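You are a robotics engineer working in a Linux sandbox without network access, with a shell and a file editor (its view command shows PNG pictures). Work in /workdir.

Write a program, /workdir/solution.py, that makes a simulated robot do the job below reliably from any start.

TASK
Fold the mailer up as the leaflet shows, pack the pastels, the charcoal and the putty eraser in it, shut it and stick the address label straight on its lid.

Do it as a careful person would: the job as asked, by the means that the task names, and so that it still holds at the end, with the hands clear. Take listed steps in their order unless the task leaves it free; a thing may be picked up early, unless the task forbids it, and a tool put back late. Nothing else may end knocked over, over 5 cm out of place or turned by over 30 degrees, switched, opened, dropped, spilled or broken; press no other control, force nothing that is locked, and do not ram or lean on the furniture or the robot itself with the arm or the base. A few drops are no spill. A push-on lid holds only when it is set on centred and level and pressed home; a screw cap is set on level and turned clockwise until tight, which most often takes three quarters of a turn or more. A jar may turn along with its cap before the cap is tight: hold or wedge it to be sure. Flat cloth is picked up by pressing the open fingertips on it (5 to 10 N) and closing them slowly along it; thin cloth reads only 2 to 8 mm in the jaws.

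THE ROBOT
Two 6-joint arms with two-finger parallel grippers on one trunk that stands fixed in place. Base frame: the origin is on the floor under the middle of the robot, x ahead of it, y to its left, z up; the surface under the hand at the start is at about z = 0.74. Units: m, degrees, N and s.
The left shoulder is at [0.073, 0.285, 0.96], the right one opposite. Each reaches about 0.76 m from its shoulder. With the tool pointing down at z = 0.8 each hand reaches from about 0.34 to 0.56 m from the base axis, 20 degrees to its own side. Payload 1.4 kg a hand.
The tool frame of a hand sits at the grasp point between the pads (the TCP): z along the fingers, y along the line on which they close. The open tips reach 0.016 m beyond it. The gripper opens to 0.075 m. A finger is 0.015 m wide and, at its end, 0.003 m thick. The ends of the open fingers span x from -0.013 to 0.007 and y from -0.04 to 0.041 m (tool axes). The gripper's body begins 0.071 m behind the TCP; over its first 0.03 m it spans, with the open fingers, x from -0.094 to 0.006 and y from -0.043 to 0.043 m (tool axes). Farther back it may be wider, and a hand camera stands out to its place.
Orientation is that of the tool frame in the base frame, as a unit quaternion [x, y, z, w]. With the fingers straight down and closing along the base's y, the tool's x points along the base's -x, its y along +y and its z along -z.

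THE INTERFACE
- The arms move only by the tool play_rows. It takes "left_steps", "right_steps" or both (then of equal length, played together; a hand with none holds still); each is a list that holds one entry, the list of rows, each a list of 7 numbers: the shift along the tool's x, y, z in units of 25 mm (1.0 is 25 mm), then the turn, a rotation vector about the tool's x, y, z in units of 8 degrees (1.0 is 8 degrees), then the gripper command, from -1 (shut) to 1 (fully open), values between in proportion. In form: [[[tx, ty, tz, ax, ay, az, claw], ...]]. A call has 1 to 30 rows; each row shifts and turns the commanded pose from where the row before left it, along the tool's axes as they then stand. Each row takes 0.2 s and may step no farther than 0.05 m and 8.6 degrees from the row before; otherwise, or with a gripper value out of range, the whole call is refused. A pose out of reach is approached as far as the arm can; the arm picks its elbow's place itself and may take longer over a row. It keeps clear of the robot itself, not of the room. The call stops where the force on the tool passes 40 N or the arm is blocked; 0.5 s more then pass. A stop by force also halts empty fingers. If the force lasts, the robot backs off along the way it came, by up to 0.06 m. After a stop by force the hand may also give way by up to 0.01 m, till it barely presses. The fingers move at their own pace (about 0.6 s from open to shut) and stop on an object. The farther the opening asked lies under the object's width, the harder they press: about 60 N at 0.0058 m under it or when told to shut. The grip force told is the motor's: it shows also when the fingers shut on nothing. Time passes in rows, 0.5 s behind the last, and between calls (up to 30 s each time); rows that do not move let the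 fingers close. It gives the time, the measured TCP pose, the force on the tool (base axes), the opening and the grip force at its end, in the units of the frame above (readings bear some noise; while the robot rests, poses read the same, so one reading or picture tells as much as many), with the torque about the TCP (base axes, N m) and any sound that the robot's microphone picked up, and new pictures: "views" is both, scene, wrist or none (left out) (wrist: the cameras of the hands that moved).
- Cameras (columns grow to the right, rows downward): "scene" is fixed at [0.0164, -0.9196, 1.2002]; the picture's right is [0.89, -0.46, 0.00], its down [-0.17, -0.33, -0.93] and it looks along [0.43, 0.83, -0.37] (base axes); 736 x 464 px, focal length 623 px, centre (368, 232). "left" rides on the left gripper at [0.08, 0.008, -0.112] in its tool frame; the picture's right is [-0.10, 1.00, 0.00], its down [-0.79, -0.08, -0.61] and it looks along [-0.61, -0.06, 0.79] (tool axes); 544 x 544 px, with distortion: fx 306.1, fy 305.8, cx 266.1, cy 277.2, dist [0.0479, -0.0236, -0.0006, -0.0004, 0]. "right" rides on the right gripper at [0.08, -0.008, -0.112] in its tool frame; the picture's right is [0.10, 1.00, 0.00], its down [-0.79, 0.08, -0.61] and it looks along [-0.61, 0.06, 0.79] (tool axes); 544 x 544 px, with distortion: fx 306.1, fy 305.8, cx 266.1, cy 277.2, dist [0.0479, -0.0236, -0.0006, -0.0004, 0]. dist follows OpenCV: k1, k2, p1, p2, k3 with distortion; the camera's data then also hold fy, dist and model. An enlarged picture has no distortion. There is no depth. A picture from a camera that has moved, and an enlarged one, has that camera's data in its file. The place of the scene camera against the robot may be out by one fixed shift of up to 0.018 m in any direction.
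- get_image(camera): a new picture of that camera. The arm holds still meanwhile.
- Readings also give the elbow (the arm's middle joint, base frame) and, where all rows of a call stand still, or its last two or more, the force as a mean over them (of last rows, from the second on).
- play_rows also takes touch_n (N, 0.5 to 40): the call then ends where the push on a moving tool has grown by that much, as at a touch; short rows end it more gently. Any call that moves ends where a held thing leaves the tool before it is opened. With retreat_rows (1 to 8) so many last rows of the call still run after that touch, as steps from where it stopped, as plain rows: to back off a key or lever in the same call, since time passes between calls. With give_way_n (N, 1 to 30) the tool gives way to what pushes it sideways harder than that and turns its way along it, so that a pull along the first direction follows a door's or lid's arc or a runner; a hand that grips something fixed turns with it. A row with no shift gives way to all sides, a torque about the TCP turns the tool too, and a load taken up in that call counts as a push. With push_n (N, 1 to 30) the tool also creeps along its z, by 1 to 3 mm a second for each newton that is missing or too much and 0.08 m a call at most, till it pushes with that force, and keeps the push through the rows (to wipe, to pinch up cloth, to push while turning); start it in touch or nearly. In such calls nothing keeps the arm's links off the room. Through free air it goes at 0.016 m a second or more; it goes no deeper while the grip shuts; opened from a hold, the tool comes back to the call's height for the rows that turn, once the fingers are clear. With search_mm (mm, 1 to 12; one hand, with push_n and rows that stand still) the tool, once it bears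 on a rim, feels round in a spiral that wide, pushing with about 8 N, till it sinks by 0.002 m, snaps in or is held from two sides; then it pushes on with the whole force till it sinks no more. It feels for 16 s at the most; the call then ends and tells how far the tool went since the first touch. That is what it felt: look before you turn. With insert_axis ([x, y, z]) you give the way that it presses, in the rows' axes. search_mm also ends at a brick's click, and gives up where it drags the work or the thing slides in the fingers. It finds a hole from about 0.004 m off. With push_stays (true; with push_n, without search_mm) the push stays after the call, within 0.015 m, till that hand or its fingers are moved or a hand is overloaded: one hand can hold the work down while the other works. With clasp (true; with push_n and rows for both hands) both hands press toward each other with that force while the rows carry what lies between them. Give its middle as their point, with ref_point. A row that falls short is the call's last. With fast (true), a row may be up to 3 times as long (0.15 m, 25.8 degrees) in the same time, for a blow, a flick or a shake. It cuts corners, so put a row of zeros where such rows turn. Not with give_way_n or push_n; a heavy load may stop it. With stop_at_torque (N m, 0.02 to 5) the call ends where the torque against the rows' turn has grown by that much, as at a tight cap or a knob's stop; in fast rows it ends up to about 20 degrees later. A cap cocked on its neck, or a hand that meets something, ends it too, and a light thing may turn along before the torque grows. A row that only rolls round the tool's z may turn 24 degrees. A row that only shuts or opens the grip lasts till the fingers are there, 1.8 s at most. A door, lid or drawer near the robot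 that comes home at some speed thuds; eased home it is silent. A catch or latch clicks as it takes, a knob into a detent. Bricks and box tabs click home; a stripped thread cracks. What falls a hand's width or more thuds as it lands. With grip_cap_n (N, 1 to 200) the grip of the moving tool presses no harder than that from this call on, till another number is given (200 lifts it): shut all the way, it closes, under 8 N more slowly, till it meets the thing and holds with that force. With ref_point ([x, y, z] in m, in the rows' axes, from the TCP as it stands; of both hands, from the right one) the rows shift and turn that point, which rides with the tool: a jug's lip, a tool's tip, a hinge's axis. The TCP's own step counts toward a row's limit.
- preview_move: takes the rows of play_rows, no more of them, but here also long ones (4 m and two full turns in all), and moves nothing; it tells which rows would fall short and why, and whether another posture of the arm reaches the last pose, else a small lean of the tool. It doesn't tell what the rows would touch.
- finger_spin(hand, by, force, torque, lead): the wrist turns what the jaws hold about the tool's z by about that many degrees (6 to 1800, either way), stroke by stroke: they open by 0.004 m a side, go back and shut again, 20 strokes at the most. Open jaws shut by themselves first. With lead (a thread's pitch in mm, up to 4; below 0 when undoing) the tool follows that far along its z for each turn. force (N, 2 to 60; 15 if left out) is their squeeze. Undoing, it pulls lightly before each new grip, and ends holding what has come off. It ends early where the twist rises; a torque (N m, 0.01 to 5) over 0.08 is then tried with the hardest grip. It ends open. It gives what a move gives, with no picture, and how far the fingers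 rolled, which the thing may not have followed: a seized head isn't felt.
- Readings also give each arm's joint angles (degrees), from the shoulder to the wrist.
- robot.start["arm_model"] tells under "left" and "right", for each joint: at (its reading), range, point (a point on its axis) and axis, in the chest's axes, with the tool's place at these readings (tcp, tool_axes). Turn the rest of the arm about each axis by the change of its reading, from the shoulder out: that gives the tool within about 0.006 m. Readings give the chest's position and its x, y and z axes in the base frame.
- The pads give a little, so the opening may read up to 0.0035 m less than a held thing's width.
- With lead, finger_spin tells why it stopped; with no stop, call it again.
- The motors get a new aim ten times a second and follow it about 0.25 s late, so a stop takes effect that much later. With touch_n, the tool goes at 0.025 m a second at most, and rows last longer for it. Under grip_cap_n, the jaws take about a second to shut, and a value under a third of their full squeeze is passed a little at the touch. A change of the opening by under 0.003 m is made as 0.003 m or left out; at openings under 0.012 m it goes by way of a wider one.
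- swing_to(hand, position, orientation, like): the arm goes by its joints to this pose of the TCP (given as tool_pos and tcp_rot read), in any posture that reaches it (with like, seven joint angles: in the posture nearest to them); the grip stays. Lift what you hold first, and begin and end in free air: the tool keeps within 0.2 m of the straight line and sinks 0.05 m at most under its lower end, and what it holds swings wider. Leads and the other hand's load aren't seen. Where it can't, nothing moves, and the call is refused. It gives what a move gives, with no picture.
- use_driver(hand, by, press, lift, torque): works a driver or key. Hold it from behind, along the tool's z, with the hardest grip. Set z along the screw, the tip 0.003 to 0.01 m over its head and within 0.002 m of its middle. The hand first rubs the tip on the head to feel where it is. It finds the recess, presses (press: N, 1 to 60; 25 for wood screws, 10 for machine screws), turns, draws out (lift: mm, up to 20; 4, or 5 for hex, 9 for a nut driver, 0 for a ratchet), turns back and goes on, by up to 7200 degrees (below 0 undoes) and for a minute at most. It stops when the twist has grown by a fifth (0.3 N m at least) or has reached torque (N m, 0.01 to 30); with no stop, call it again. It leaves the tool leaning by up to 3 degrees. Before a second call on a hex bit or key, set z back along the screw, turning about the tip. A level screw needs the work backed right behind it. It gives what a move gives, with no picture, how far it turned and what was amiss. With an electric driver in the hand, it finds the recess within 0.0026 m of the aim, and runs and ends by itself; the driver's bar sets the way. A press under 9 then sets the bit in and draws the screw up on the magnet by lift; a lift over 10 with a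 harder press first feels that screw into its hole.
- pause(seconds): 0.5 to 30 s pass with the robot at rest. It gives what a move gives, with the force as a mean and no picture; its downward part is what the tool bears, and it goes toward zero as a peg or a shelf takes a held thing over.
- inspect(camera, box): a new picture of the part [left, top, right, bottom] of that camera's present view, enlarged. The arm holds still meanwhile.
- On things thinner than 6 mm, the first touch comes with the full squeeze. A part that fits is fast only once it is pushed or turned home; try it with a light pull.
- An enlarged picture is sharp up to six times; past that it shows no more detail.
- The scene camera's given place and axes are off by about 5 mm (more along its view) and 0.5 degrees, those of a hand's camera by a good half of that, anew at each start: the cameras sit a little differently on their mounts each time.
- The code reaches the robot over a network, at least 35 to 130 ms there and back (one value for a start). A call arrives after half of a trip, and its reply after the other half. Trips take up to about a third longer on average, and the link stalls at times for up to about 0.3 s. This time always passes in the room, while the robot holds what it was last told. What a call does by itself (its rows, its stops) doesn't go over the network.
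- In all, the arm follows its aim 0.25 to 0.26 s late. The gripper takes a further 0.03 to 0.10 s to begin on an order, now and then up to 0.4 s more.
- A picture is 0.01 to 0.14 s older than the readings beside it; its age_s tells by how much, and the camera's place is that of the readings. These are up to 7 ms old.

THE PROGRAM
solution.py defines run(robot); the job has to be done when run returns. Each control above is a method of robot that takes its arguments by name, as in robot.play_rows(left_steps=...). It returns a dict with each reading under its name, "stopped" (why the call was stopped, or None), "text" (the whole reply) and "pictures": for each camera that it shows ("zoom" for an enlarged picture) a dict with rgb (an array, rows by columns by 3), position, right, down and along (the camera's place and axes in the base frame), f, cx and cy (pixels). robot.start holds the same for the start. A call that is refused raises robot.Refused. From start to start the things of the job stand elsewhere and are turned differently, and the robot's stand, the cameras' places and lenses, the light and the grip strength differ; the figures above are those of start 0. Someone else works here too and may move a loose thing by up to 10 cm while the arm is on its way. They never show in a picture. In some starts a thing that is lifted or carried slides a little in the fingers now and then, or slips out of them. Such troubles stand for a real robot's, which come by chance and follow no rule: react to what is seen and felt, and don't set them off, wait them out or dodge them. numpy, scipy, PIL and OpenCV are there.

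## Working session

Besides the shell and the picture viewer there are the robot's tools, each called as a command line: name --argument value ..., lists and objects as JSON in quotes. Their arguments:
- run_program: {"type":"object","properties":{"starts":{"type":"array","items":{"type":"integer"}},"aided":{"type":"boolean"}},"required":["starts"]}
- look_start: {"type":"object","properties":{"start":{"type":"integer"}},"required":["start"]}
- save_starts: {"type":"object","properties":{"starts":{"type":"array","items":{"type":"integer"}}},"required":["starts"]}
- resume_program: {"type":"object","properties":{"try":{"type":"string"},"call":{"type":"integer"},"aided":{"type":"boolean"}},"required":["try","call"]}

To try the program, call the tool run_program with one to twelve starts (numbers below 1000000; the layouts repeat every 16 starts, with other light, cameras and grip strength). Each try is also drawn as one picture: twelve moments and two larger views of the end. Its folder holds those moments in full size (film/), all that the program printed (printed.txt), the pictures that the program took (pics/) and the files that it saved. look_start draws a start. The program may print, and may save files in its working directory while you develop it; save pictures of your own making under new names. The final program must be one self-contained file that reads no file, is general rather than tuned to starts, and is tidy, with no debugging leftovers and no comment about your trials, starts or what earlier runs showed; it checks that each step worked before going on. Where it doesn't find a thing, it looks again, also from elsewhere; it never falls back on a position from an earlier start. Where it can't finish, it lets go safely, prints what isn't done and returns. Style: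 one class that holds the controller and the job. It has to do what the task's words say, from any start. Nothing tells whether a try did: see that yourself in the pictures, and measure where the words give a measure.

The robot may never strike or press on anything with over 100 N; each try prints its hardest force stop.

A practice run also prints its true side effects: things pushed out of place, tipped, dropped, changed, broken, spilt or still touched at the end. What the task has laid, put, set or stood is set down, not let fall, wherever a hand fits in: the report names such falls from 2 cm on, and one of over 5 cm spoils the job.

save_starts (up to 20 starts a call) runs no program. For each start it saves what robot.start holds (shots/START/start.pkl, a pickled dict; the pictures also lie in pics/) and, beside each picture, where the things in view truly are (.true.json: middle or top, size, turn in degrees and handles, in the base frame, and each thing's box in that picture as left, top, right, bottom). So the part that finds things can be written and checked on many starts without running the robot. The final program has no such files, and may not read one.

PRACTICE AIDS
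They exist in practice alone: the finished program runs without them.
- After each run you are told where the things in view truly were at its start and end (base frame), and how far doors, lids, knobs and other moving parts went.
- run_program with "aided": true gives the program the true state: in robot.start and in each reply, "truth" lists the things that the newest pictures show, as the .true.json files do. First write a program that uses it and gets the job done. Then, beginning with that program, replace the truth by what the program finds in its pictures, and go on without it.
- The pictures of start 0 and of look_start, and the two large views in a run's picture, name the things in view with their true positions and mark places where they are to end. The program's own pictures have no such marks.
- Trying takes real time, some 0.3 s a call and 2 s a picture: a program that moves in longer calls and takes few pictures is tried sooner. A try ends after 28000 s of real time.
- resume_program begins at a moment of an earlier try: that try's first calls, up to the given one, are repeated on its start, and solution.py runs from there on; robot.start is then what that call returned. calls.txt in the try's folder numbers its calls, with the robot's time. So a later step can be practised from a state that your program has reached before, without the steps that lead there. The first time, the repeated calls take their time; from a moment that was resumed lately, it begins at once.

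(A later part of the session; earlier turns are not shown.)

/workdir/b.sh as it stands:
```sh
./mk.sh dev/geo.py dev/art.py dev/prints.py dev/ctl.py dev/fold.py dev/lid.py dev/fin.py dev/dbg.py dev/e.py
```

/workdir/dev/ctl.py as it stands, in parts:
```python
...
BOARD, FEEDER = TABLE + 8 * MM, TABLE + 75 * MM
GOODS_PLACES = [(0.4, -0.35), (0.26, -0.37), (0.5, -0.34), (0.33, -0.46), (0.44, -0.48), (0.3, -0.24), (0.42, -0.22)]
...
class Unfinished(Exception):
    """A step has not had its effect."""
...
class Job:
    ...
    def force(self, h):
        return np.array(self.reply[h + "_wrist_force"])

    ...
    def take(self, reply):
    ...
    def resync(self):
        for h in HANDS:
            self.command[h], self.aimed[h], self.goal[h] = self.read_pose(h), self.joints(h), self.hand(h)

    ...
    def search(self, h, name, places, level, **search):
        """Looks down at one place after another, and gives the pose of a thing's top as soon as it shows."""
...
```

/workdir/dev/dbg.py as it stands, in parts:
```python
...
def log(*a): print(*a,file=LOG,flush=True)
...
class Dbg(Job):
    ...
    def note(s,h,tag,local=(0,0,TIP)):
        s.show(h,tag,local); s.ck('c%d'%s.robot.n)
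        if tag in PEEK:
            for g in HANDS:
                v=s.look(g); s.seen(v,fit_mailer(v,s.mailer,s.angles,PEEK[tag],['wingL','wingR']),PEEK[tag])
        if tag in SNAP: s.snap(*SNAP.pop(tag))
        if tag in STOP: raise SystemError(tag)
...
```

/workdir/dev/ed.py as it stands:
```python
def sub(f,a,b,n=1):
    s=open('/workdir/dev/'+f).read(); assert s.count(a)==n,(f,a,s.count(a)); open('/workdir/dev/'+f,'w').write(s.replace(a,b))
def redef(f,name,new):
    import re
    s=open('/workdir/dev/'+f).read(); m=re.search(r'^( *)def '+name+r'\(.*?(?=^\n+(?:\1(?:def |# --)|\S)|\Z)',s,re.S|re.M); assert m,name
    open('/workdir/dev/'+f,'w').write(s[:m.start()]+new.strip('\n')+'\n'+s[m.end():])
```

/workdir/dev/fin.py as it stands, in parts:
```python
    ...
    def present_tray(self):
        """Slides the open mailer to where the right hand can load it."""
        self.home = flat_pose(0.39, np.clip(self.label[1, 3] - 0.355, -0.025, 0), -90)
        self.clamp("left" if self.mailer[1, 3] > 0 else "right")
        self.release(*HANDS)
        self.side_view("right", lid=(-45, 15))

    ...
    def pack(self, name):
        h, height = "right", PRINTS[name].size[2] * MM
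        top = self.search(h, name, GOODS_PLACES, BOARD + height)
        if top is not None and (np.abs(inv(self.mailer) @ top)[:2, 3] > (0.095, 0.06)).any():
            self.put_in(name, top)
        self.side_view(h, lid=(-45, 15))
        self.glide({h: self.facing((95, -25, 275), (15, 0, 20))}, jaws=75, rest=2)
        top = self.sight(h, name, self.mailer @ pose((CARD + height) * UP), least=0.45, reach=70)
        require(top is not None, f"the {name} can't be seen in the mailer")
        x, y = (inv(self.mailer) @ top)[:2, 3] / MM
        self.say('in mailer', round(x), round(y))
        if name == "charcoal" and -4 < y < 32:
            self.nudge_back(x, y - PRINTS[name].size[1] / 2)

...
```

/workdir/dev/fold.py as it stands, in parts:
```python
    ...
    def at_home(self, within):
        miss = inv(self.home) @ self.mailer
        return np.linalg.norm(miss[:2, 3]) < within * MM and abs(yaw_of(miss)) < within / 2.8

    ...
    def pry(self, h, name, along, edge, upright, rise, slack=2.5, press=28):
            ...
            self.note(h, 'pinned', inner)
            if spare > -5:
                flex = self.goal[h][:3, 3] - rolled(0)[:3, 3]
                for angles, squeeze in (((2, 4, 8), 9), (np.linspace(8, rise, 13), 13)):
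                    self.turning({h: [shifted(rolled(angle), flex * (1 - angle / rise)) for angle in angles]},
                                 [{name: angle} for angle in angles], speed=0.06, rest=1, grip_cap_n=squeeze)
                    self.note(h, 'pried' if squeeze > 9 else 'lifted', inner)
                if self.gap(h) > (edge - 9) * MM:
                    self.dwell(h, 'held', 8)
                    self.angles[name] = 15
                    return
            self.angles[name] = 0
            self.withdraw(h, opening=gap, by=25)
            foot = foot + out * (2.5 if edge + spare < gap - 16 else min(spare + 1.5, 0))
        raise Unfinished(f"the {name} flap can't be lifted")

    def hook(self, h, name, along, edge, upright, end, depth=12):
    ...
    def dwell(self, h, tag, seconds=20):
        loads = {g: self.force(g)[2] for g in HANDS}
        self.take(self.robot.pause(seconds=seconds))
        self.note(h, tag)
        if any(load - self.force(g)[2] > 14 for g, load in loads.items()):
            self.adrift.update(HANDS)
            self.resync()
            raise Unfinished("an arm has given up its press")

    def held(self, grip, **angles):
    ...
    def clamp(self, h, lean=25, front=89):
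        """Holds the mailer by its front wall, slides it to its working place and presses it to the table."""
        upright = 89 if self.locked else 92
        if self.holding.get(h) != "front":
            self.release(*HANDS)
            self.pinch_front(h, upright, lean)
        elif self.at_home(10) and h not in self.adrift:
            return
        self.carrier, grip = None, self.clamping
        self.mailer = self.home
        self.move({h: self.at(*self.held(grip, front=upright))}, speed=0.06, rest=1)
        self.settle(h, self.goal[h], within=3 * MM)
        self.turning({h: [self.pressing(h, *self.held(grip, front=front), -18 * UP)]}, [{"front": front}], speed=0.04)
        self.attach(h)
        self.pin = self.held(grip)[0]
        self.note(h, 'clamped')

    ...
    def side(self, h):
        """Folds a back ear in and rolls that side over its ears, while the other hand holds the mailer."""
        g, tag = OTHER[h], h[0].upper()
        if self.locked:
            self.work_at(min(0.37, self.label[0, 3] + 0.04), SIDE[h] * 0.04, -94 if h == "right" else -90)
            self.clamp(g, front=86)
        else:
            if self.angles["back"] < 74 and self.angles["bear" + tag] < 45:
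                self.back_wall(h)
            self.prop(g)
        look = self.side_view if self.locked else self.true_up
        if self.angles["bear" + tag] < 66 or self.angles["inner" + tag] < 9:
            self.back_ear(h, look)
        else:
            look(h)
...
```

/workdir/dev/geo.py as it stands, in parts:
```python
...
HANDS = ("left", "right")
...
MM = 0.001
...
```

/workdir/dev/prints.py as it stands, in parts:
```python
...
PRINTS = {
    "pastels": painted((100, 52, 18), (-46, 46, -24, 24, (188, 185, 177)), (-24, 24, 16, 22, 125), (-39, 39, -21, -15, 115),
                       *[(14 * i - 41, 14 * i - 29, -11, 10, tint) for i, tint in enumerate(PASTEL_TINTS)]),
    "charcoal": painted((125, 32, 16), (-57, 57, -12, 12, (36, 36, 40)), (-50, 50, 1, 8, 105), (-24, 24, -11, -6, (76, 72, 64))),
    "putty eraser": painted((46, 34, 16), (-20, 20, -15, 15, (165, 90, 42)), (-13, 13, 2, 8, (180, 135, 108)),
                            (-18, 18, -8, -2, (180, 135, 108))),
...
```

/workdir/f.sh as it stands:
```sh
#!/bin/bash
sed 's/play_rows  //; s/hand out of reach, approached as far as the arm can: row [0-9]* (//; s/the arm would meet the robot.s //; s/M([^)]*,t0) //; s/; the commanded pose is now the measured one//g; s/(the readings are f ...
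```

```bash
cd /workdir; grep -h " held " runs/137_start*/log.txt runs/123_start*/log.txt runs/117_start*/log.txt | sed 's/.* F \([^ ]*\) .*/\1/' | cut -d, -f3 | sort -n | uniq -c; grep -n "def grip_on" -A8 dev/*.py | head -14
```

```text
      1    # 290 play_rows stopped in row 27 (right hand): the held thing left the tool; the commanded pose is now the measured one stopped in row 27 (right hand): the held thing left the tool; the commanded pose is now the measured one
      1    # 343 play_rows stopped in row 11 (right hand): the held thing left the tool; the commanded pose is now the measured one stopped in row 11 (right hand): the held thing left the tool; the commanded pose is now the measured one
      1    # 354 play_rows stopped in row 5 (right hand): the held thing left the tool; the commanded pose is now the measured one stopped in row 5 (right hand): the held thing left the tool; the commanded pose is now the measured one
      1    # 357 play_rows stopped in row 5 (right hand): the held thing left the tool; the commanded pose is now the measured one stopped in row 5 (right hand): the held thing left the tool; the commanded pose is now the measured one
      1    # 425 play_rows stopped in row 5 (right hand): the held thing left the tool; the commanded pose is now the measured one stopped in row 5 (right hand): the held thing left the tool; the commanded pose is now the measured one
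      1    # 437 play_rows stopped in row 26 (right hand): the held thing left the tool; the commanded pose is now the measured one stopped in row 26 (right hand): the held thing left the tool; the commanded pose is now the measured one
      1    # 438 play_rows stopped in row 26 (right hand): the held thing left the tool; the commanded pose is now the measured one stopped in row 26 (right hand): the held thing left the tool; the commanded pose is now the measured one
      1    # 443 play_rows stopped in row 26 (right hand): the held thing left the tool; the commanded pose is now the measured one stopped in row 26 (right hand): the held thing left the tool; the commanded pose is now the measured one
      1    # 443 play_rows stopped in row 5 (right hand): the held thing left the tool; the commanded pose is now the measured one stopped in row 5 (right hand): the held thing left the tool; the commanded pose is now the measured one
      2    # 449 play_rows stopped in row 26 (right hand): the held thing left the tool; the commanded pose is now the measured one stopped in row 26 (right hand): the held thing left the tool; the commanded pose is now the measured one
      1    # 461 play_rows stopped in row 24 (left hand): the held thing left the tool; the commanded pose is now the measured one stopped in row 24 (left hand): the held thing left the tool; the commanded pose is now the measured one
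      1    # 464 play_rows stopped in row 24 (left hand): the held thing left the tool; the commanded pose is now the measured one stopped in row 24 (left hand): the held thing left the tool; the commanded pose is now the measured one
      1    # 469 play_rows stopped in row 23 (left hand): the held thing left the tool; the commanded pose is now the measured one stopped in row 23 (left hand): the held thing left the tool; the commanded pose is now the measured one
      2    # 473 play_rows stopped in row 23 (left hand): the held thing left the tool; the commanded pose is now the measured one stopped in row 23 (left hand): the held thing left the tool; the commanded pose is now the measured one
      1    # 498 play_rows stopped in row 23 (left hand): the held thing left the tool; the commanded pose is now the measured one stopped in row 23 (left hand): the held thing left the tool; the commanded pose is now the measured one
      1    # 505 play_rows stopped in row 23 (right hand): the held thing left the tool; the commanded pose is now the measured one stopped in row 23 (right hand): the held thing left the tool; the commanded pose is now the measured one
      1    # 505 play_rows stopped in row 26 (right hand): the held thing left the tool; the commanded pose is now the measured one stopped in row 26 (right hand): the held thing left the tool; the commanded pose is now the measured one
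      1    # 506 play_rows stopped in row 24 (left hand): the held thing left the tool; the commanded pose is now the measured one stopped in row 24 (left hand): the held thing left the tool; the commanded pose is now the measured one
      1    # 527 play_rows stopped in row 8 (left hand): the held thing left the tool; the commanded pose is now the measured one stopped in row 8 (left hand): the held thing left the tool; the commanded pose is now the measured one
      1    # 531 play_rows stopped in row 23 (left hand): the held thing left the tool; the commanded pose is now the measured one stopped in row 23 (left hand): the held thing left the tool; the commanded pose is now the measured one
      1    # 535 play_rows stopped in row 8 (left hand): the held thing left the tool; the commanded pose is now the measured one stopped in row 8 (left hand): the held thing left the tool; the commanded pose is now the measured one
      1    # 573 play_rows stopped in row 8 (left hand): the held thing left the tool; the commanded pose is now the measured one stopped in row 8 (left hand): the held thing left the tool; the commanded pose is now the measured one
      2 20
      1 21
      2 22
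      8 23
     20 24
     29 25
     31 26
     23 27
     13 28
      8 29
      1 30
      1 31
      1  67.0] | stopped in row 27 (right hand): the held thing left the tool; the commanded pose is now the measured one
dev/geo.py:177:def grip_on(panel, point, along, camera):
dev/geo.py-178-    """A pinch on a panel's faces: the fingertips' place (mm), their way and the camera's side, on the flat blank."""
dev/geo.py-179-    return SimpleNamespace(panel=panel, pose=pose((point[0] * MM, point[1] * MM, CARD / 2),
dev/geo.py-180-                                                  aim((*along, 0), (*camera, 0))))
dev/geo.py-181-
dev/geo.py-182-
dev/geo.py-183-def blank_edges():
dev/geo.py-184-    """Points on the rim of the flat blank and of its slots, with tangents and outward directions."""
dev/geo.py-185-    points, normals = [], []
```

```bash
cd /workdir; python3 - <<'EOF'
import re,glob
for f in sorted(glob.glob('runs/*_start*/log.txt')):
    if int(f.split('/')[1][:3])<93: continue
    t=open(f).read(); step=''
    for l in t.split('\n'):
        if l.startswith('====='): step=l[6:8]
        m=re.search(r'SEE . \S+ mv (\S+)',l)
        if m:
            v=[float(x) for x in m[1].split(',')]
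            if max(abs(v[0]),abs(v[1]))>32: print(f.split('/')[1],step,l[:110])
EOF
grep -h TROUBLE runs/{110,113,117,123,137}_start*/log.txt | sed 's/^[0-9]* TROUBLE //' | cut -c1-60 | sed 's/row [0-9]*/row/' | sort | uniq -c | sort -rn
```

```text
093_start23 6  315 SEE r 0.79/311 mv 3.1,-32.2,-0.9 err 7,-0,-1 back=79 lid=-16 topR=11(40) innerR=97(68) bearL=0(-10)
093_start30 17 564 SEE r 0.79/118 mv 138.6,-3.5,1.4 err 127,-5,2 topR=86(90) innerR=93(90)
093_start30 17 568 SEE r 0.66/181 mv -137.8,5.3,-1.3 err -11,-5,1 topR=86(90) innerR=93(90)
099_start12  563 SEE r 0.84/452 mv -13.3,-37.6,16.8 err -4,-7,0 lid=4 wingR=92(83)
105_start49 17 591 SEE r 0.69/119 mv 140.5,-2.3,1.9 err 141,-4,4 topR=86(90) innerR=93(89)
105_start49 17 595 SEE r 0.71/182 mv -141.3,4.6,-2.5 err -0,-9,1 topR=86(90) innerR=93(89)
105_start61 15 483 SEE l 1.00/82 mv -3.5,-42.8,1.6 err -4,2,-1 lid=44(18) tuck=107(71) topR=86(90) innerR=93(90) wingL=82(88)
105_start61 15 485 SEE l 0.95/103 mv 1.1,-49.4,5.7 err -2,3,-0 lid=44(15) tuck=107(69) topR=86(90) innerR=93(90) wingL=82(88)
105_start61 15 489 SEE l 0.83/112 mv 5.3,-47.7,3.2 err 3,2,-1 lid=66(14) tuck=107(66) topR=86(90) innerR=93(90) wingL=82(87)
105_start83 17 598 SEE r 0.73/122 mv 136.6,-4.2,1.6 err 132,-0,3 
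105_start83 17 602 SEE r 0.72/186 mv -140.5,5.5,-1.7 err -8,-2,1 
105_start83 17 660 SEE r 0.76/118 mv 140.9,-1.2,1.7 err 132,-0,3 
105_start83 17 664 SEE r 0.70/185 mv -140.8,5.3,-1.8 err -9,-2,1 
105_start83 17 722 SEE r 0.75/118 mv 141.2,-0.6,1.9 err 132,-0,3 
105_start83 17 726 SEE r 0.72/180 mv -142.4,6.4,-1.9 err -10,-1,1 
105_start95 5  226 SEE r 0.87/299 mv -16.1,-52.9,-1.9 err -3,-6,-0 back=44 lid=-1
117_start145 6  238 SEE l 0.58/271 mv 2.7,-50.2,-3.1 err 0,0,1 back=59(68) lid=4(11) bearR=0(-6) fearL=97(89) bearL=96(92)
117_start145 6  280 SEE l 0.71/268 mv 2.3,-45.1,-1.7 err 2,-4,0 back=63(68) lid=-2(2) bearR=0(-6)
117_start145 6  317 SEE l 0.68/275 mv 0.7,-46.0,-0.9 err 1,-4,0 back=63(68) lid=1(3) bearR=0(-6) fearL=100(89)
117_start155 15 494 SEE l 0.97/112 mv 3.9,-54.3,10.3 err 3,0,-1 lid=41(9) tuck=109(75)
117_start155 15 529 SEE l 0.95/129 mv 10.0,-50.4,17.2 err 7,-3,-1 lid=40(8) tuck=109(78) topL=86(95) innerL=93(85)
117_start155 15 548 SEE r 0.84/434 mv 74.9,17.6,-0.2 err 2,0,-1 lid=3(0) tuck=76 wingL=81(87)
117_start155 15 585 SEE l 0.99/105 mv 2.5,-55.3,9.0 err 4,-0,-1 lid=44(10) tuck=109(78) topL=86(94) wingL=81(87)
118_start145 6  194 SEE l 0.65/343 mv 1.7,-32.9,-3.0 err 5,-7,1 back=75 lid=-11 bearR=0(-8)
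121_start155 15 588 SEE r 0.71/315 mv -2.7,-39.9,7.8 err 3,3,-1 lid=3(-3) tuck=112(66)
121_start155 15 608 SEE r 0.66/94 mv 80.6,-47.8,3.0 err 6,2,-2 lid=3 tuck=126(69) wingL=93(74)
121_start155 15 674 SEE r 0.70/83 mv 81.5,-43.3,6.2 err 6,3,-1 lid=1 tuck=141(81) wingL=89(69)
121_start155 15 740 SEE r 0.77/83 mv 83.4,-47.3,3.8 err 7,2,-1 lid=1 tuck=138(79) wingL=86(68)
137_start191 9  482 SEE r 0.61/195 mv -159.6,39.0,0.3 err -0,-10,0 lid=18 wingR=0(95)
     11 an arm has given up its press ['front_wall:1329', 'fold:1194
      5 stopped in row (left hand): the force on the tool passed 
      4 stopped in row (left hand): the force on the tool passed i
      4 an arm fell short of its aim ['let_go:1963', 'stand_back:195
      3 the right side's tabs haven't clicked home ['side:1552', 're
      3 the mailer has slid from under the lid's finger ['shut:1701'
      2 the mailer isn't seen where it was ['side:1542', 'side_wall:
      2 the fingers don't hold the putty eraser ['pack:1818', 'put_i
      2 the fingers don't hold the putty eraser ['pack:1815', 'put_i
      2 the camera has lost the putty eraser ['pack:1855', 'put_in:1
      2 the camera has lost the pastels ['pack:1842', 'put_in:1820',
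      2 the camera has lost the pastels ['pack:1818', 'put_in:1796',
      2 stopped in row (right hand): the force on the tool passed
      2 stopped in row (right hand): the arm was blocked; the com
      2 an arm fell short of its aim ['side:1542', 'side_wall:1506',
      1 the right hand can't reach [0.436 0.063 0.86 ] ['pack:1855',
      1 the right hand can't reach [0.435 0.066 0.86 ] ['pack:1855',
      1 the right hand can't reach [0.435 0.065 0.86 ] ['pack:1855',
      1 the right hand can't reach [0.435 0.064 0.86 ] ['pack:1855',
      1 the right hand can't reach [0.43  0.144 0.907]: [ 51.  65.  
      1 the mailer isn't seen where it was ['side:1530', 'prop:1414'
      1 the lid's right wing isn't folded in ['fold_wing:1631', 'req
      1 the lid's left wing isn't folded in ['fold_wing:1631', 'requ
      1 the front wall doesn't stand ['front_wall:1321', 'require:70
      1 the fingers have missed the front panel ['shut:1701', 'tuck_
      1 the fingers don't hold the pastels ['pack:1818', 'put_in:179
      1 the fingers don't hold the charcoal ['pack:1855', 'put_in:18
      1 the fingers don't hold the charcoal ['pack:1842', 'put_in:18
      1 the fingers don't hold the charcoal ['pack:1818', 'put_in:17
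      1 the camera has lost the putty eraser ['pack:1815', 'put_in:1
      1 the back flap can't be lifted ['back_wall:1355', 'pry:1121']
      1 an ear isn't folded in ['side:1552', 'back_ear:1458', 'fold_
      1 an arm is halted time and again ['side_view:940', 'glide:865
      1 an arm is halted time and again ['side:1542', 'side_wall:150
      1 an arm fell short of its aim ['side_view:940', 'glide:865', 
      1 an arm fell short of its aim ['side:1528', 'clamp:1264', 'se
      1 an arm fell short of its aim ['look_again:1974', 'park:887',
```

```bash
cd /workdir; python3 - <<'EOF'
exec(open('/workdir/dev/ed.py').read())
sub('fold.py','''        loads = {g: self.force(g)[2] for g in HANDS}
        self.take(self.robot.pause(seconds=seconds))
        self.note(h, tag)
        if any(load - self.force(g)[2] > 14 for g, load in loads.items()):
            self.adrift.update(HANDS)
            self.resync()
            raise Unfinished("an arm has given up its press")
''','''        self.take(self.robot.pause(seconds=seconds))
        self.note(h, tag)
''')
sub('fold.py','''                    self.dwell(h, 'held', 8)
                    self.angles[name] = 15
                    return
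''','''                    self.dwell(h, 'held', 8)
                    self.angles[name] = 15
                    if self.force(h)[2] > 10:
                        return
                    self.adrift.update(HANDS)
                    self.resync()
                    raise Unfinished("an arm has given up its press")
''')
sub('fold.py','''        elif self.at_home(10) and h not in self.adrift:
            return
''','''        elif self.at_home(10) and h not in self.adrift and (self.angles["front"] == front or not self.locked):
            return
''')
sub('fold.py','''-94 if h == "right" else -90)
            self.clamp(g, front=86)
''','''-94 if h == "right" else -90)
            self.clamp(g)
''')
sub('fin.py','''        h, height = "right", PRINTS[name].size[2] * MM
        top = self.search(h, name, GOODS_PLACES, BOARD + height)
''','''        h, height = "right", PRINTS[name].size[2] * MM
        if not self.at_home(35):
            self.present_tray()
        top = self.search(h, name, GOODS_PLACES, BOARD + height)
''')
EOF
./b.sh; cat dev/e.py; grep -n -B3 -A14 "held" runs/12[5-9]_start168/log.txt | head -60 | cut -c1-170
```

```text
built
def exp(robot): LAST[:]=99,12; begin(robot).run()
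runs/125_start168/log.txt-21-50 pinned l p -45.2,-61.8,-5.7 d -11,-24,-11 F -4,-7,35 g72 
runs/125_start168/log.txt-22-51 lifted l p -44.3,-59.3,-3.7 d -10,-14,-8 F -2,-4,29 g72 front=7
runs/125_start168/log.txt-23-52 pried l p -41.4,-55.4,-1.7 d -7,33,-23 F 2,0,27 g67 M(0.365,0.083,0.741,-89.0,t0) front=38
runs/125_start168/log.txt:24:53 held l p -35.3,-83.0,21.3 d -9,29,-28 F 1,1,28 g67 M(0.365,0.083,0.742,-89.0,t0) 
runs/125_start168/log.txt-25-57 SEE l 0.95/214 mv -2.2,0.2,-0.1 err 3,12,-1 front=17
runs/125_start168/log.txt-26-61 hold r p 49.8,18.7,-3.3 d 27,-17,-24 F 4,-4,27 g0 M(0.367,0.084,0.741,-89.0,t0) front=18
runs/125_start168/log.txt-27-63 SEE l 0.89/128 mv 1.6,0.1,-0.2 err 5,11,-1 front=17
runs/125_start168/log.txt-28-67 folded l p -26.7,-1.2,32.4 d -11,-13,-11 F -0,-1,8 g0 fearL=-49 fearR=-49 front=152
runs/125_start168/log.txt-29-68 let go l p -29.6,-55.5,99.4 d -2,-5,-3 F 1,2,-1 g0 fearL=-26 fearR=-26 front=91
runs/125_start168/log.txt-30-73 SEE r 0.90/467 mv -1.8,0.6,0.1 err 4,12,-1 front=91
runs/125_start168/log.txt-31-===== 3 fold in one front ear call 73 t 188.9 20:03:14
runs/125_start168/log.txt-32-77 pinched l p -44.8,-58.9,48.1 d -0,2,-1 F -1,-1,2 g3 M(0.363,0.083,0.742,-90.0,t0) front=92
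runs/125_start168/log.txt-33-79 clamped l p -46.5,-62.6,46.2 d -10,-8,-9 F 1,-1,21 g3 M(0.39,0.08,0.742,-89.0,t0) front=87
runs/125_start168/log.txt-34-81 SEE r 0.90/364 mv 0.9,-3.3,0.1 err 3,12,0 fearR=-27
runs/125_start168/log.txt-35-83 behind r p 119.8,-108.6,24.0 d -2,4,2 F 3,-2,2 g0 M(0.39,0.08,0.742,-90.0,t0) 
runs/125_start168/log.txt-36-84 miss -2 r p 65.9,-32.7,30.3 d -2,-5,0 F 1,1,2 g0 fearR=139
runs/125_start168/log.txt-37-85 bent r p 65.8,-33.0,30.3 d -2,-5,0 F 2,1,4 g0 
runs/125_start168/log.txt-38-87 let go r p 132.9,-21.8,77.7 d 3,-6,5 F -1,-0,-2 g0 fearR=83
--
runs/125_start168/log.txt-60-141 pinned l p -107.6,59.0,-0.8 d 19,17,-18 F 1,1,27 g69 M(0.354,0.086,0.741,-89.0,t0) back=5
runs/125_start168/log.txt-61-142 lifted l p -106.3,55.4,-1.8 d 17,6,-13 F 0,2,27 g69 back=12
runs/125_start168/log.txt-62-143 pried l p -106.7,54.3,-3.7 d 7,-38,-23 F -1,12,27 g64 M(0.354,0.086,0.742,-89.0,t0) back=42
runs/125_start168/log.txt:63:144 held l p -107.1,83.0,15.2 d 6,-35,-27 F -1,10,27 g64 M(0.353,0.086,0.742,-89.0,t0) 
runs/125_start168/log.txt-64-149 SEE l 0.74/226 mv 1.2,-0.6,0.2 err 4,14,-1 back=12
runs/125_start168/log.txt-65-154 behind l p -119.0,129.4,4.5 d 3,1,-1 F 1,-1,1 g0 M(0.352,0.087,0.741,-88.0,t0) back=14 lid=-2
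runs/125_start168/log.txt-66-155 hooked -1 l p -117.4,51.1,55.7 d -11,-50,-54 F -1,4,14 g0 back=103 bearL=8
runs/125_start168/log.txt-67-160 SEE r 0.92/301 mv -1.7,-0.8,0.2 err 2,14,-1 back=106 lid=0 bearL=0(7)
runs/125_start168/log.txt-68-163 pinched r p 77.5,22.9,123.5 d -1,2,-2 F 3,-5,1 g2 M(0.352,0.087,0.742,-88.0,t0) bearL=6 lid=0
runs/125_start168/log.txt-69-167 has it r p 76.5,16.8,115.9 d 17,-16,-19 F 0,-0,12 g2 M(0.353,0.089,0.742,-88.0,t0) back=120 lid=-28 tuck=-1
runs/125_start168/log.txt-70-169 bent r p 79.4,-20.9,89.9 d 22,-29,-26 F 3,-1,14 g2 M(0.349,0.087,0.741,-88.0,t0) back=148 bearR=-28 front=86 lid=-44
runs/125_start168/log.txt-71-170 propped r p 77.2,62.6,117.8 d 14,4,-17 F -0,-5,8 g2 M(0.35,0.089,0.742,-88.0,t0) back=108 bearR=-14 wingR=1
runs/125_start168/log.txt-72-===== 6 roll in one side call 170 t 440.1 20:12:43
runs/125_start168/log.txt-73-172 SEE l 0.77/270 mv -0.5,-3.1,-0.4 err 4,12,-1 back=107 lid=-44 bearR=0(-14)
runs/125_start168/log.txt-74-175 slid home r p 75.6,79.5,122.2 d 3,1,-3 F 1,-8,-0 g2 M(0.34,0.083,0.741,-91.0,t0) back=82 lid=-21
runs/125_start168/log.txt-75-176 rehomed r p 78.0,58.0,119.2 d 14,9,-19 F -2,6,9 g2 M(0.34,0.083,0.743,-91.0,t1) back=100 lid=-38 outerR=1 wingR=0
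runs/125_start168/log.txt-76-178 SEE l 0.80/283 mv -0.1,-20.2,-1.3 err 5,10,-0 back=99 lid=-38 bearR=0(-14) bearL=-13
runs/125_start168/log.txt-77-181 SEE l 0.85/273 mv -3.5,0.6,0.0 err 2,10,-0 back=91 lid=-31 bearR=0(-14) bearL=-14
--
runs/125_start168/log.txt-92-215 pinned l p -178.0,-11.9,-2.5 d -15,-11,-10 F 3,-2,28 g72 M(0.341,0.083,0.742,-92.0,t0) 
runs/125_start168/log.txt-93-216 lifted l p -175.0,-11.3,-1.4 d -10,-14,-8 F -1,-2,27 g69 innerL=5
runs/125_start168/log.txt-94-217 pried l p -171.4,-10.3,-1.3 d 29,-9,-19 F -5,-2,27 g64 M(0.341,0.083,0.741,-92.0,t0) bearL=92 innerL=39
runs/125_start168/log.txt:95:218 held l p -198.5,-3.8,22.3 d 26,-9,-24 F -5,-1,27 g64 lid=-28
runs/125_start168/log.txt-96-222 SEE l 0.96/161 mv 0.1,-3.8,-0.3 err 0,13,-1 bearR=0(-14) innerL=19
runs/125_start168/log.txt-97-226 behind l p -214.8,-6.2,7.0 d 3,2,-1 F -0,-1,-1 g72 M(0.341,0.083,0.742,-92.0,t0) back=87 bearL=84 innerL=19
runs/125_start168/log.txt-98-228 raised l p -192.0,-7.0,88.8 d 4,-1,1 F 2,-3,1 g49 innerL=20 outerL=33 topL=1
runs/125_start168/log.txt-99-230 inserted l p -155.4,-24.7,41.4 d 3,3,-2 F 0,-0,2 g36 
runs/125_start168/log.txt-100-232 pinched l p -155.8,-24.9,37.6 d 6,6,-1 F -6,-2,6 g2 M(0.342,0.081,0.741,-92.0,t0) back=88 innerL=4 outerL=31 topL=23
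runs/125_start168/log.txt-101-233 creased l p -143.0,-19.1,142.3 d 3,-3,3 F 0,-0,-2 g48 M(0.342,0.081,0.742,-92.0,t0) innerL=13 topL=47
runs/125_start168/log.txt-102-235 forked l p -80.9,-8.5,18.4 d -3,1,-2 F -1,-4,2 g31 bearL=90 fearL=90 innerL=59 outerL=90 topL=99
runs/125_start168/log.txt-103-237 squeezed l p -92.0,-7.6,13.3 d -3,-0,-1 F 6,1,4 g8 M(0.341,0.081,0.741,-92.0,t0) innerL=107 topL=73
runs/125_start168/log.txt-104-   # 239 play_rows  heard: click, click
runs/125_start168/log.txt-105-239 slid l p -92.4,-8.6,11.5 d -5,-13,-7 F 1,-3,17 g9 innerL=100 topL=80
runs/125_start168/log.txt-106-244 pressed l p -93.8,-6.4,70.1 d 15,-9,-12 F -1,-1,24 g0 innerL=92 topL=89
runs/125_start168/log.txt-107-251 SEE l 0.76/306 mv 3.8,-2.8,0.9 err 3,9,0 lid=-30(-26)
runs/125_start168/log.txt-108-===== 7 roll in the other side call 251 t 642.5 20:20:03
runs/125_start168/log.txt-109-EXC SystemError('last') ['exp:2182', 'run:2045', 'starting:2090']
```

run_program --starts '[191,192,193,194,195,197,199,202,203,204,205,207]' --aided true

```text
start 191: the program ran to its end; ended at 1481 s after 646 calls; force stops 0; side effects: none; picture: runs/138_start191/film.png
truly, at the start (base frame, m): mailer middle [0.332, 0.062, 0.741], turned -100.0 degrees; pastels middle [0.384, -0.338, 0.757], turned -84.0 degrees; mailer inside top [0.336, 0.062, 0.743], turned -100.0 degrees; charcoal middle [0.309, -0.342, 0.756], turned -90.0 degrees; putty eraser middle [0.245, -0.356, 0.756], turned -79.0 degrees; label middle [0.298, 0.38, 0.815], turned -90.0 degrees; mailer front wall middle [0.24, 0.08, 0.741], turned to 0.0 degrees (shut 90.0, open 0.0); picking board middle [0.319, -0.342, 0.744], turned -87.0 degrees; mailer right front ear middle [0.219, -0.04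, 0.741], turned to -0.0 degrees (shut 90.0, open 0.0); mailer right outer wall middle [0.308, -0.069, 0.741], turned to -0.0 degrees (shut 90.0, open 0.0); mailer right inner wall middle [0.294, -0.145, 0.741], turned to 0.0 degrees (shut 90.0, open 0.0); mailer leaflet middle [0.579, -0.335, 0.873], turned -90.0 degrees; mailer back wall middle [0.425, 0.045, 0.741], turned to -0.0 degrees (shut 90.0, open 0.0); mailer left front ear middle [0.263, 0.199, 0.741], turned to -0.0 degrees (shut 90.0, open 0.0); mailer right wall top middle [0.301, -0.108, 0.741], turned to 0.0 degrees (shut 90.0, open 0.0); mailer left outer wall middle [0.357, 0.194, 0.741], turned to -0.0 degrees (shut 90.0, open 0.0)
truly, at the end (base frame, m): mailer middle [0.397, 0.038, 0.741], turned -102.0 degrees; label middle [0.398, 0.032, 0.812], turned -101.0 degrees; label feeder middle [0.324, 0.38, 0.777], turned -90.0 degrees; picking board middle [0.319, -0.342, 0.744], turned -87.0 degrees; mailer left wall top middle [0.417, 0.131, 0.813], turned to 87.1 degrees (shut 90.0, open 0.0); mailer left front ear middle [0.385, 0.138, 0.776], turned to 89.5 degrees (shut 90.0, open 0.0); mailer leaflet middle [0.583, -0.335, 0.873], turned -91.0 degrees; mailer left outer wall middle [0.418, 0.135, 0.777], turned to 89.6 degrees (shut 90.0, open 0.0); mailer left lid wing middle [0.417, 0.123, 0.784], turned to 90.8 degrees (shut 90.0, open 0.0); mailer left inner wall middle [0.416, 0.128, 0.778], turned to 92.3 degrees (shut 90.0, open 0.0); folded orange t-shirt middle [0.322, 0.585, 0.771], turned -89.0 degrees; mailer right wall top middle [0.378, -0.055, 0.813], turned to 89.4 degrees (shut 90.0, open 0.0); folded orange t-shirt middle [0.331, 0.578, 0.75], turned -91.0 degrees;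 mailer right outer wall middle [0.377, -0.058, 0.777], turned to 89.6 degrees (shut 90.0, open 0.0); mailer front wall middle [0.339, 0.05, 0.777], turned to 89.4 degrees (shut 90.0, open 0.0); mailer lid middle [0.398, 0.038, 0.81], turned to 91.5 degrees (shut 90.0, open 0.0)
truly, parts that move: mailer front wall turns from 90 (shut) to 0 (open) degrees: 0 at the start, 0 to 154.6 on the way, 89.4 at the end; mailer right front ear turns from 90 (shut) to 0 (open) degrees: -0 at the start, -56.8 to 141.7 on the way, 89.5 at the end; mailer right outer wall turns from 90 (shut) to 0 (open) degrees: -0 at the start, -0 to 90.3 on the way, 89.6 at the end; mailer right inner wall turns from 90 (shut) to 0 (open) degrees: 0 at the start, 0 to 108.7 on the way, 90.1 at the end; mailer back wall turns from 90 (shut) to 0 (open) degrees: -0 at the start, -0 to 145.9 on the way, 90.8 at the end; mailer left front ear turns from 90 (shut) to 0 (open) degrees: -0 at the start, -56.8 to 146.9 on the way, 89.5 at the end; mailer right wall top turns from 90 (shut) to 0 (open) degrees: 0 at the start, -0.1 to 99.2 on the way, 89.4 at the end; mailer left outer wall turns from 90 (shut) to 0 (open) degrees: -0 at the start, -0.1 to 90.2 on the way, 89.6 at the end
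The mailer is folded, packed, shut and labelled.

start 192: the program ran to its end; ended at 1346 s after 587 calls; force stops 0; side effects: none; picture: runs/138_start192/film.png
truly, at the start (base frame, m): mailer middle [0.307, -0.049, 0.741], turned -68.0 degrees; pastels middle [0.428, -0.384, 0.757], turned -81.0 degrees; mailer inside top [0.311, -0.048, 0.743], turned -68.0 degrees; charcoal middle [0.354, -0.392, 0.756], turned -87.0 degrees; putty eraser middle [0.291, -0.409, 0.756], turned -76.0 degrees; label middle [0.348, 0.33, 0.815], turned -90.0 degrees; mailer left outer wall middle [0.257, 0.075, 0.741], turned to -0.0 degrees (shut 90.0, open 0.0); mailer left wall top middle [0.243, 0.111, 0.741], turned to 0.0 degrees (shut 90.0, open 0.0); mailer left front ear middle [0.175, 0.029, 0.741], turned to -0.0 degrees (shut 90.0, open 0.0); mailer left back ear middle [0.348, 0.098, 0.741], turned to 0.0 degrees (shut 90.0, open 0.0); mailer front wall middle [0.22, -0.084, 0.741], turned to 0.0 degrees (shut 90.0, open 0.0); mailer back wall middle [0.395, -0.014, 0.741], turned to -0.0 degrees (shut 90.0, open 0.0); mailer left inner wall middle [0.229, 0.147, 0.741], turned to 0.0 degrees (shut 90.0, open 0.0); mailer right front ear middle [0.266, -0.197, 0.741], turned to -0.0 degrees (shut 90.0, open 0.0); mailer left lid wing middle [0.439, 0.126, 0.741], turned to 0.0 degrees (shut 90.0, open 0.0); mailer right inner wall middle [0.386, -0.245, 0.741], turned to 0.0 degrees (shut 90.0, open 0.0)
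truly, at the end (base frame, m): mailer middle [0.389, 0.049, 0.741], turned -103.0 degrees; label middle [0.386, 0.038, 0.812], turned -103.0 degrees; label feeder middle [0.374, 0.33, 0.777], turned -90.0 degrees; picking board middle [0.364, -0.391, 0.744], turned -84.0 degrees; mailer left wall top middle [0.41, 0.142, 0.813], turned to 89.1 degrees (shut 90.0, open 0.0); mailer left front ear middle [0.378, 0.149, 0.776], turned to 89.5 degrees (shut 90.0, open 0.0); folded orange t-shirt middle [0.372, 0.535, 0.771], turned -89.0 degrees; mailer left outer wall middle [0.411, 0.145, 0.777], turned to 89.6 degrees (shut 90.0, open 0.0); mailer left lid wing middle [0.409, 0.133, 0.784], turned to 91.2 degrees (shut 90.0, open 0.0); mailer left inner wall middle [0.409, 0.138, 0.778], turned to 90.3 degrees (shut 90.0, open 0.0); folded orange t-shirt middle [0.381, 0.528, 0.75], turned -91.0 degrees; mailer right wall top middle [0.369, -0.044, 0.813], turned to 85.9 degrees (shut 90.0, open 0.0); mailer front wall middle [0.331, 0.062, 0.777], turned to 89.4 degrees (shut 90.0, open 0.0); mailer lid middle [0.39, 0.049, 0.81], turned to 91.4 degrees (shut 90.0, open 0.0); mailer leaflet middle [0.629, -0.385, 0.873], turned -90.0 degrees; mailer right outer wall middle [0.368, -0.047, 0.777], turned to 89.6 degrees (shut 90.0, open 0.0)
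truly, parts that move: mailer left outer wall turns from 90 (shut) to 0 (open) degrees: -0 at the start, -0 to 90.3 on the way, 89.6 at the end; mailer left wall top turns from 90 (shut) to 0 (open) degrees: 0 at the start, -0.3 to 99.2 on the way, 89.1 at the end; mailer left front ear turns from 90 (shut) to 0 (open) degrees: -0 at the start, -51.5 to 143.2 on the way, 89.5 at the end; mailer left back ear turns from 90 (shut) to 0 (open) degrees: 0 at the start, -17.5 to 146.8 on the way, 89.5 at the end; mailer front wall turns from 90 (shut) to 0 (open) degrees: 0 at the start, 0 to 153 on the way, 89.4 at the end; mailer back wall turns from 90 (shut) to 0 (open) degrees: -0 at the start, -0 to 143.8 on the way, 91 at the end; mailer left inner wall turns from 90 (shut) to 0 (open) degrees: 0 at the start, 0 to 110.4 on the way, 90.3 at the end; mailer right front ear turns from 90 (shut) to 0 (open) degrees: -0 at the start, -51.5 to 147.4 on the way, 89.5 at the end
The mailer is folded, packed, shut and labelled.

start 193: the program ran to its end; ended at 1416 s after 619 calls; force stops 0; side effects: none; picture: runs/138_start193/film.png
truly, at the start (base frame, m): mailer middle [0.401, 0.117, 0.741], turned -88.0 degrees; pastels middle [0.435, -0.28, 0.757], turned -111.0 degrees; mailer inside top [0.405, 0.117, 0.743], turned -88.0 degrees; charcoal middle [0.366, -0.25, 0.756], turned -117.0 degrees; putty eraser middle [0.304, -0.233, 0.756], turned -106.0 degrees; label middle [0.348, 0.48, 0.815], turned -90.0 degrees; mailer left front ear middle [0.304, 0.235, 0.741], turned to -0.0 degrees (shut 90.0, open 0.0); mailer front wall middle [0.307, 0.114, 0.741], turned to 0.0 degrees (shut 90.0, open 0.0); mailer left outer wall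 middle [0.396, 0.251, 0.741], turned to -0.0 degrees (shut 90.0, open 0.0); mailer left wall top middle [0.395, 0.29, 0.741], turned to 0.0 degrees (shut 90.0, open 0.0); mailer left back ear middle [0.49, 0.242, 0.741], turned to 0.0 degrees (shut 90.0, open 0.0); mailer left inner wall middle [0.394, 0.328, 0.741], turned to 0.0 degrees (shut 90.0, open 0.0); mailer back wall middle [0.496, 0.121, 0.741], turned to -0.0 degrees (shut 90.0, open 0.0); mailer right front ear middle [0.313, -0.007, 0.741], turned to -0.0 degrees (shut 90.0, open 0.0); mailer right outer wall middle [0.406, -0.017, 0.741], turned to -0.0 degrees (shut 90.0, open 0.0); mailer right inner wall middle [0.409, -0.094, 0.741], turned to 0.0 degrees (shut 90.0, open 0.0)
truly, at the end (base frame, m): label middle [0.394, 0.038, 0.812], turned -102.0 degrees; label feeder middle [0.374, 0.48, 0.777], turned -90.0 degrees; picking board middle [0.376, -0.254, 0.744], turned -114.0 degrees; mailer left wall top middle [0.412, 0.132, 0.813], turned to 86.7 degrees (shut 90.0, open 0.0); mailer left inner wall middle [0.411, 0.128, 0.778], turned to 92.7 degrees (shut 90.0, open 0.0); mailer right wall top middle [0.369, -0.053, 0.813], turned to 89.2 degrees (shut 90.0, open 0.0); mailer front wall middle [0.333, 0.053, 0.777], turned to 89.4 degrees (shut 90.0, open 0.0); mailer lid middle [0.391, 0.039, 0.81], turned to 91.5 degrees (shut 90.0, open 0.0); mailer right outer wall middle [0.368, -0.057, 0.777], turned to 89.6 degrees (shut 90.0, open 0.0); mailer right lid wing middle [0.372, -0.045, 0.784], turned to 91.0 degrees (shut 90.0, open 0.0); mailer leaflet middle [0.629, -0.235, 0.873], turned -90.0 degrees; mailer back wall middle [0.447, 0.026, 0.777], turned to 90.8 degrees (shut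 90.0, open 0.0); folded orange t-shirt middle [0.372, 0.685, 0.771], turned -89.0 degrees; folded orange t-shirt middle [0.381, 0.678, 0.75], turned -91.0 degrees
truly, parts that move: mailer left front ear turns from 90 (shut) to 0 (open) degrees: -0 at the start, -51.5 to 150.3 on the way, 89.5 at the end; mailer front wall turns from 90 (shut) to 0 (open) degrees: 0 at the start, 0 to 153 on the way, 89.4 at the end; mailer left outer wall turns from 90 (shut) to 0 (open) degrees: -0 at the start, -0.4 to 90.3 on the way, 89.6 at the end; mailer left wall top turns from 90 (shut) to 0 (open) degrees: 0 at the start, -0.7 to 98.9 on the way, 86.7 at the end; mailer left back ear turns from 90 (shut) to 0 (open) degrees: 0 at the start, -9.5 to 142.6 on the way, 89.5 at the end; mailer left inner wall turns from 90 (shut) to 0 (open) degrees: 0 at the start, 0 to 108.6 on the way, 92.7 at the end; mailer back wall turns from 90 (shut) to 0 (open) degrees: -0 at the start, -0 to 145.6 on the way, 90.8 at the end; mailer right front ear turns from 90 (shut) to 0 (open) degrees: -0 at the start, -51.5 to 138.7 on the way, 89.5 at the end
Trouble: the fingers don't hold the charcoal
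The mailer is folded, packed, shut and labelled.

start 194: the program ran to its end; ended at 1333 s after 576 calls; force stops 0; side effects: none; picture: runs/138_start194/film.png
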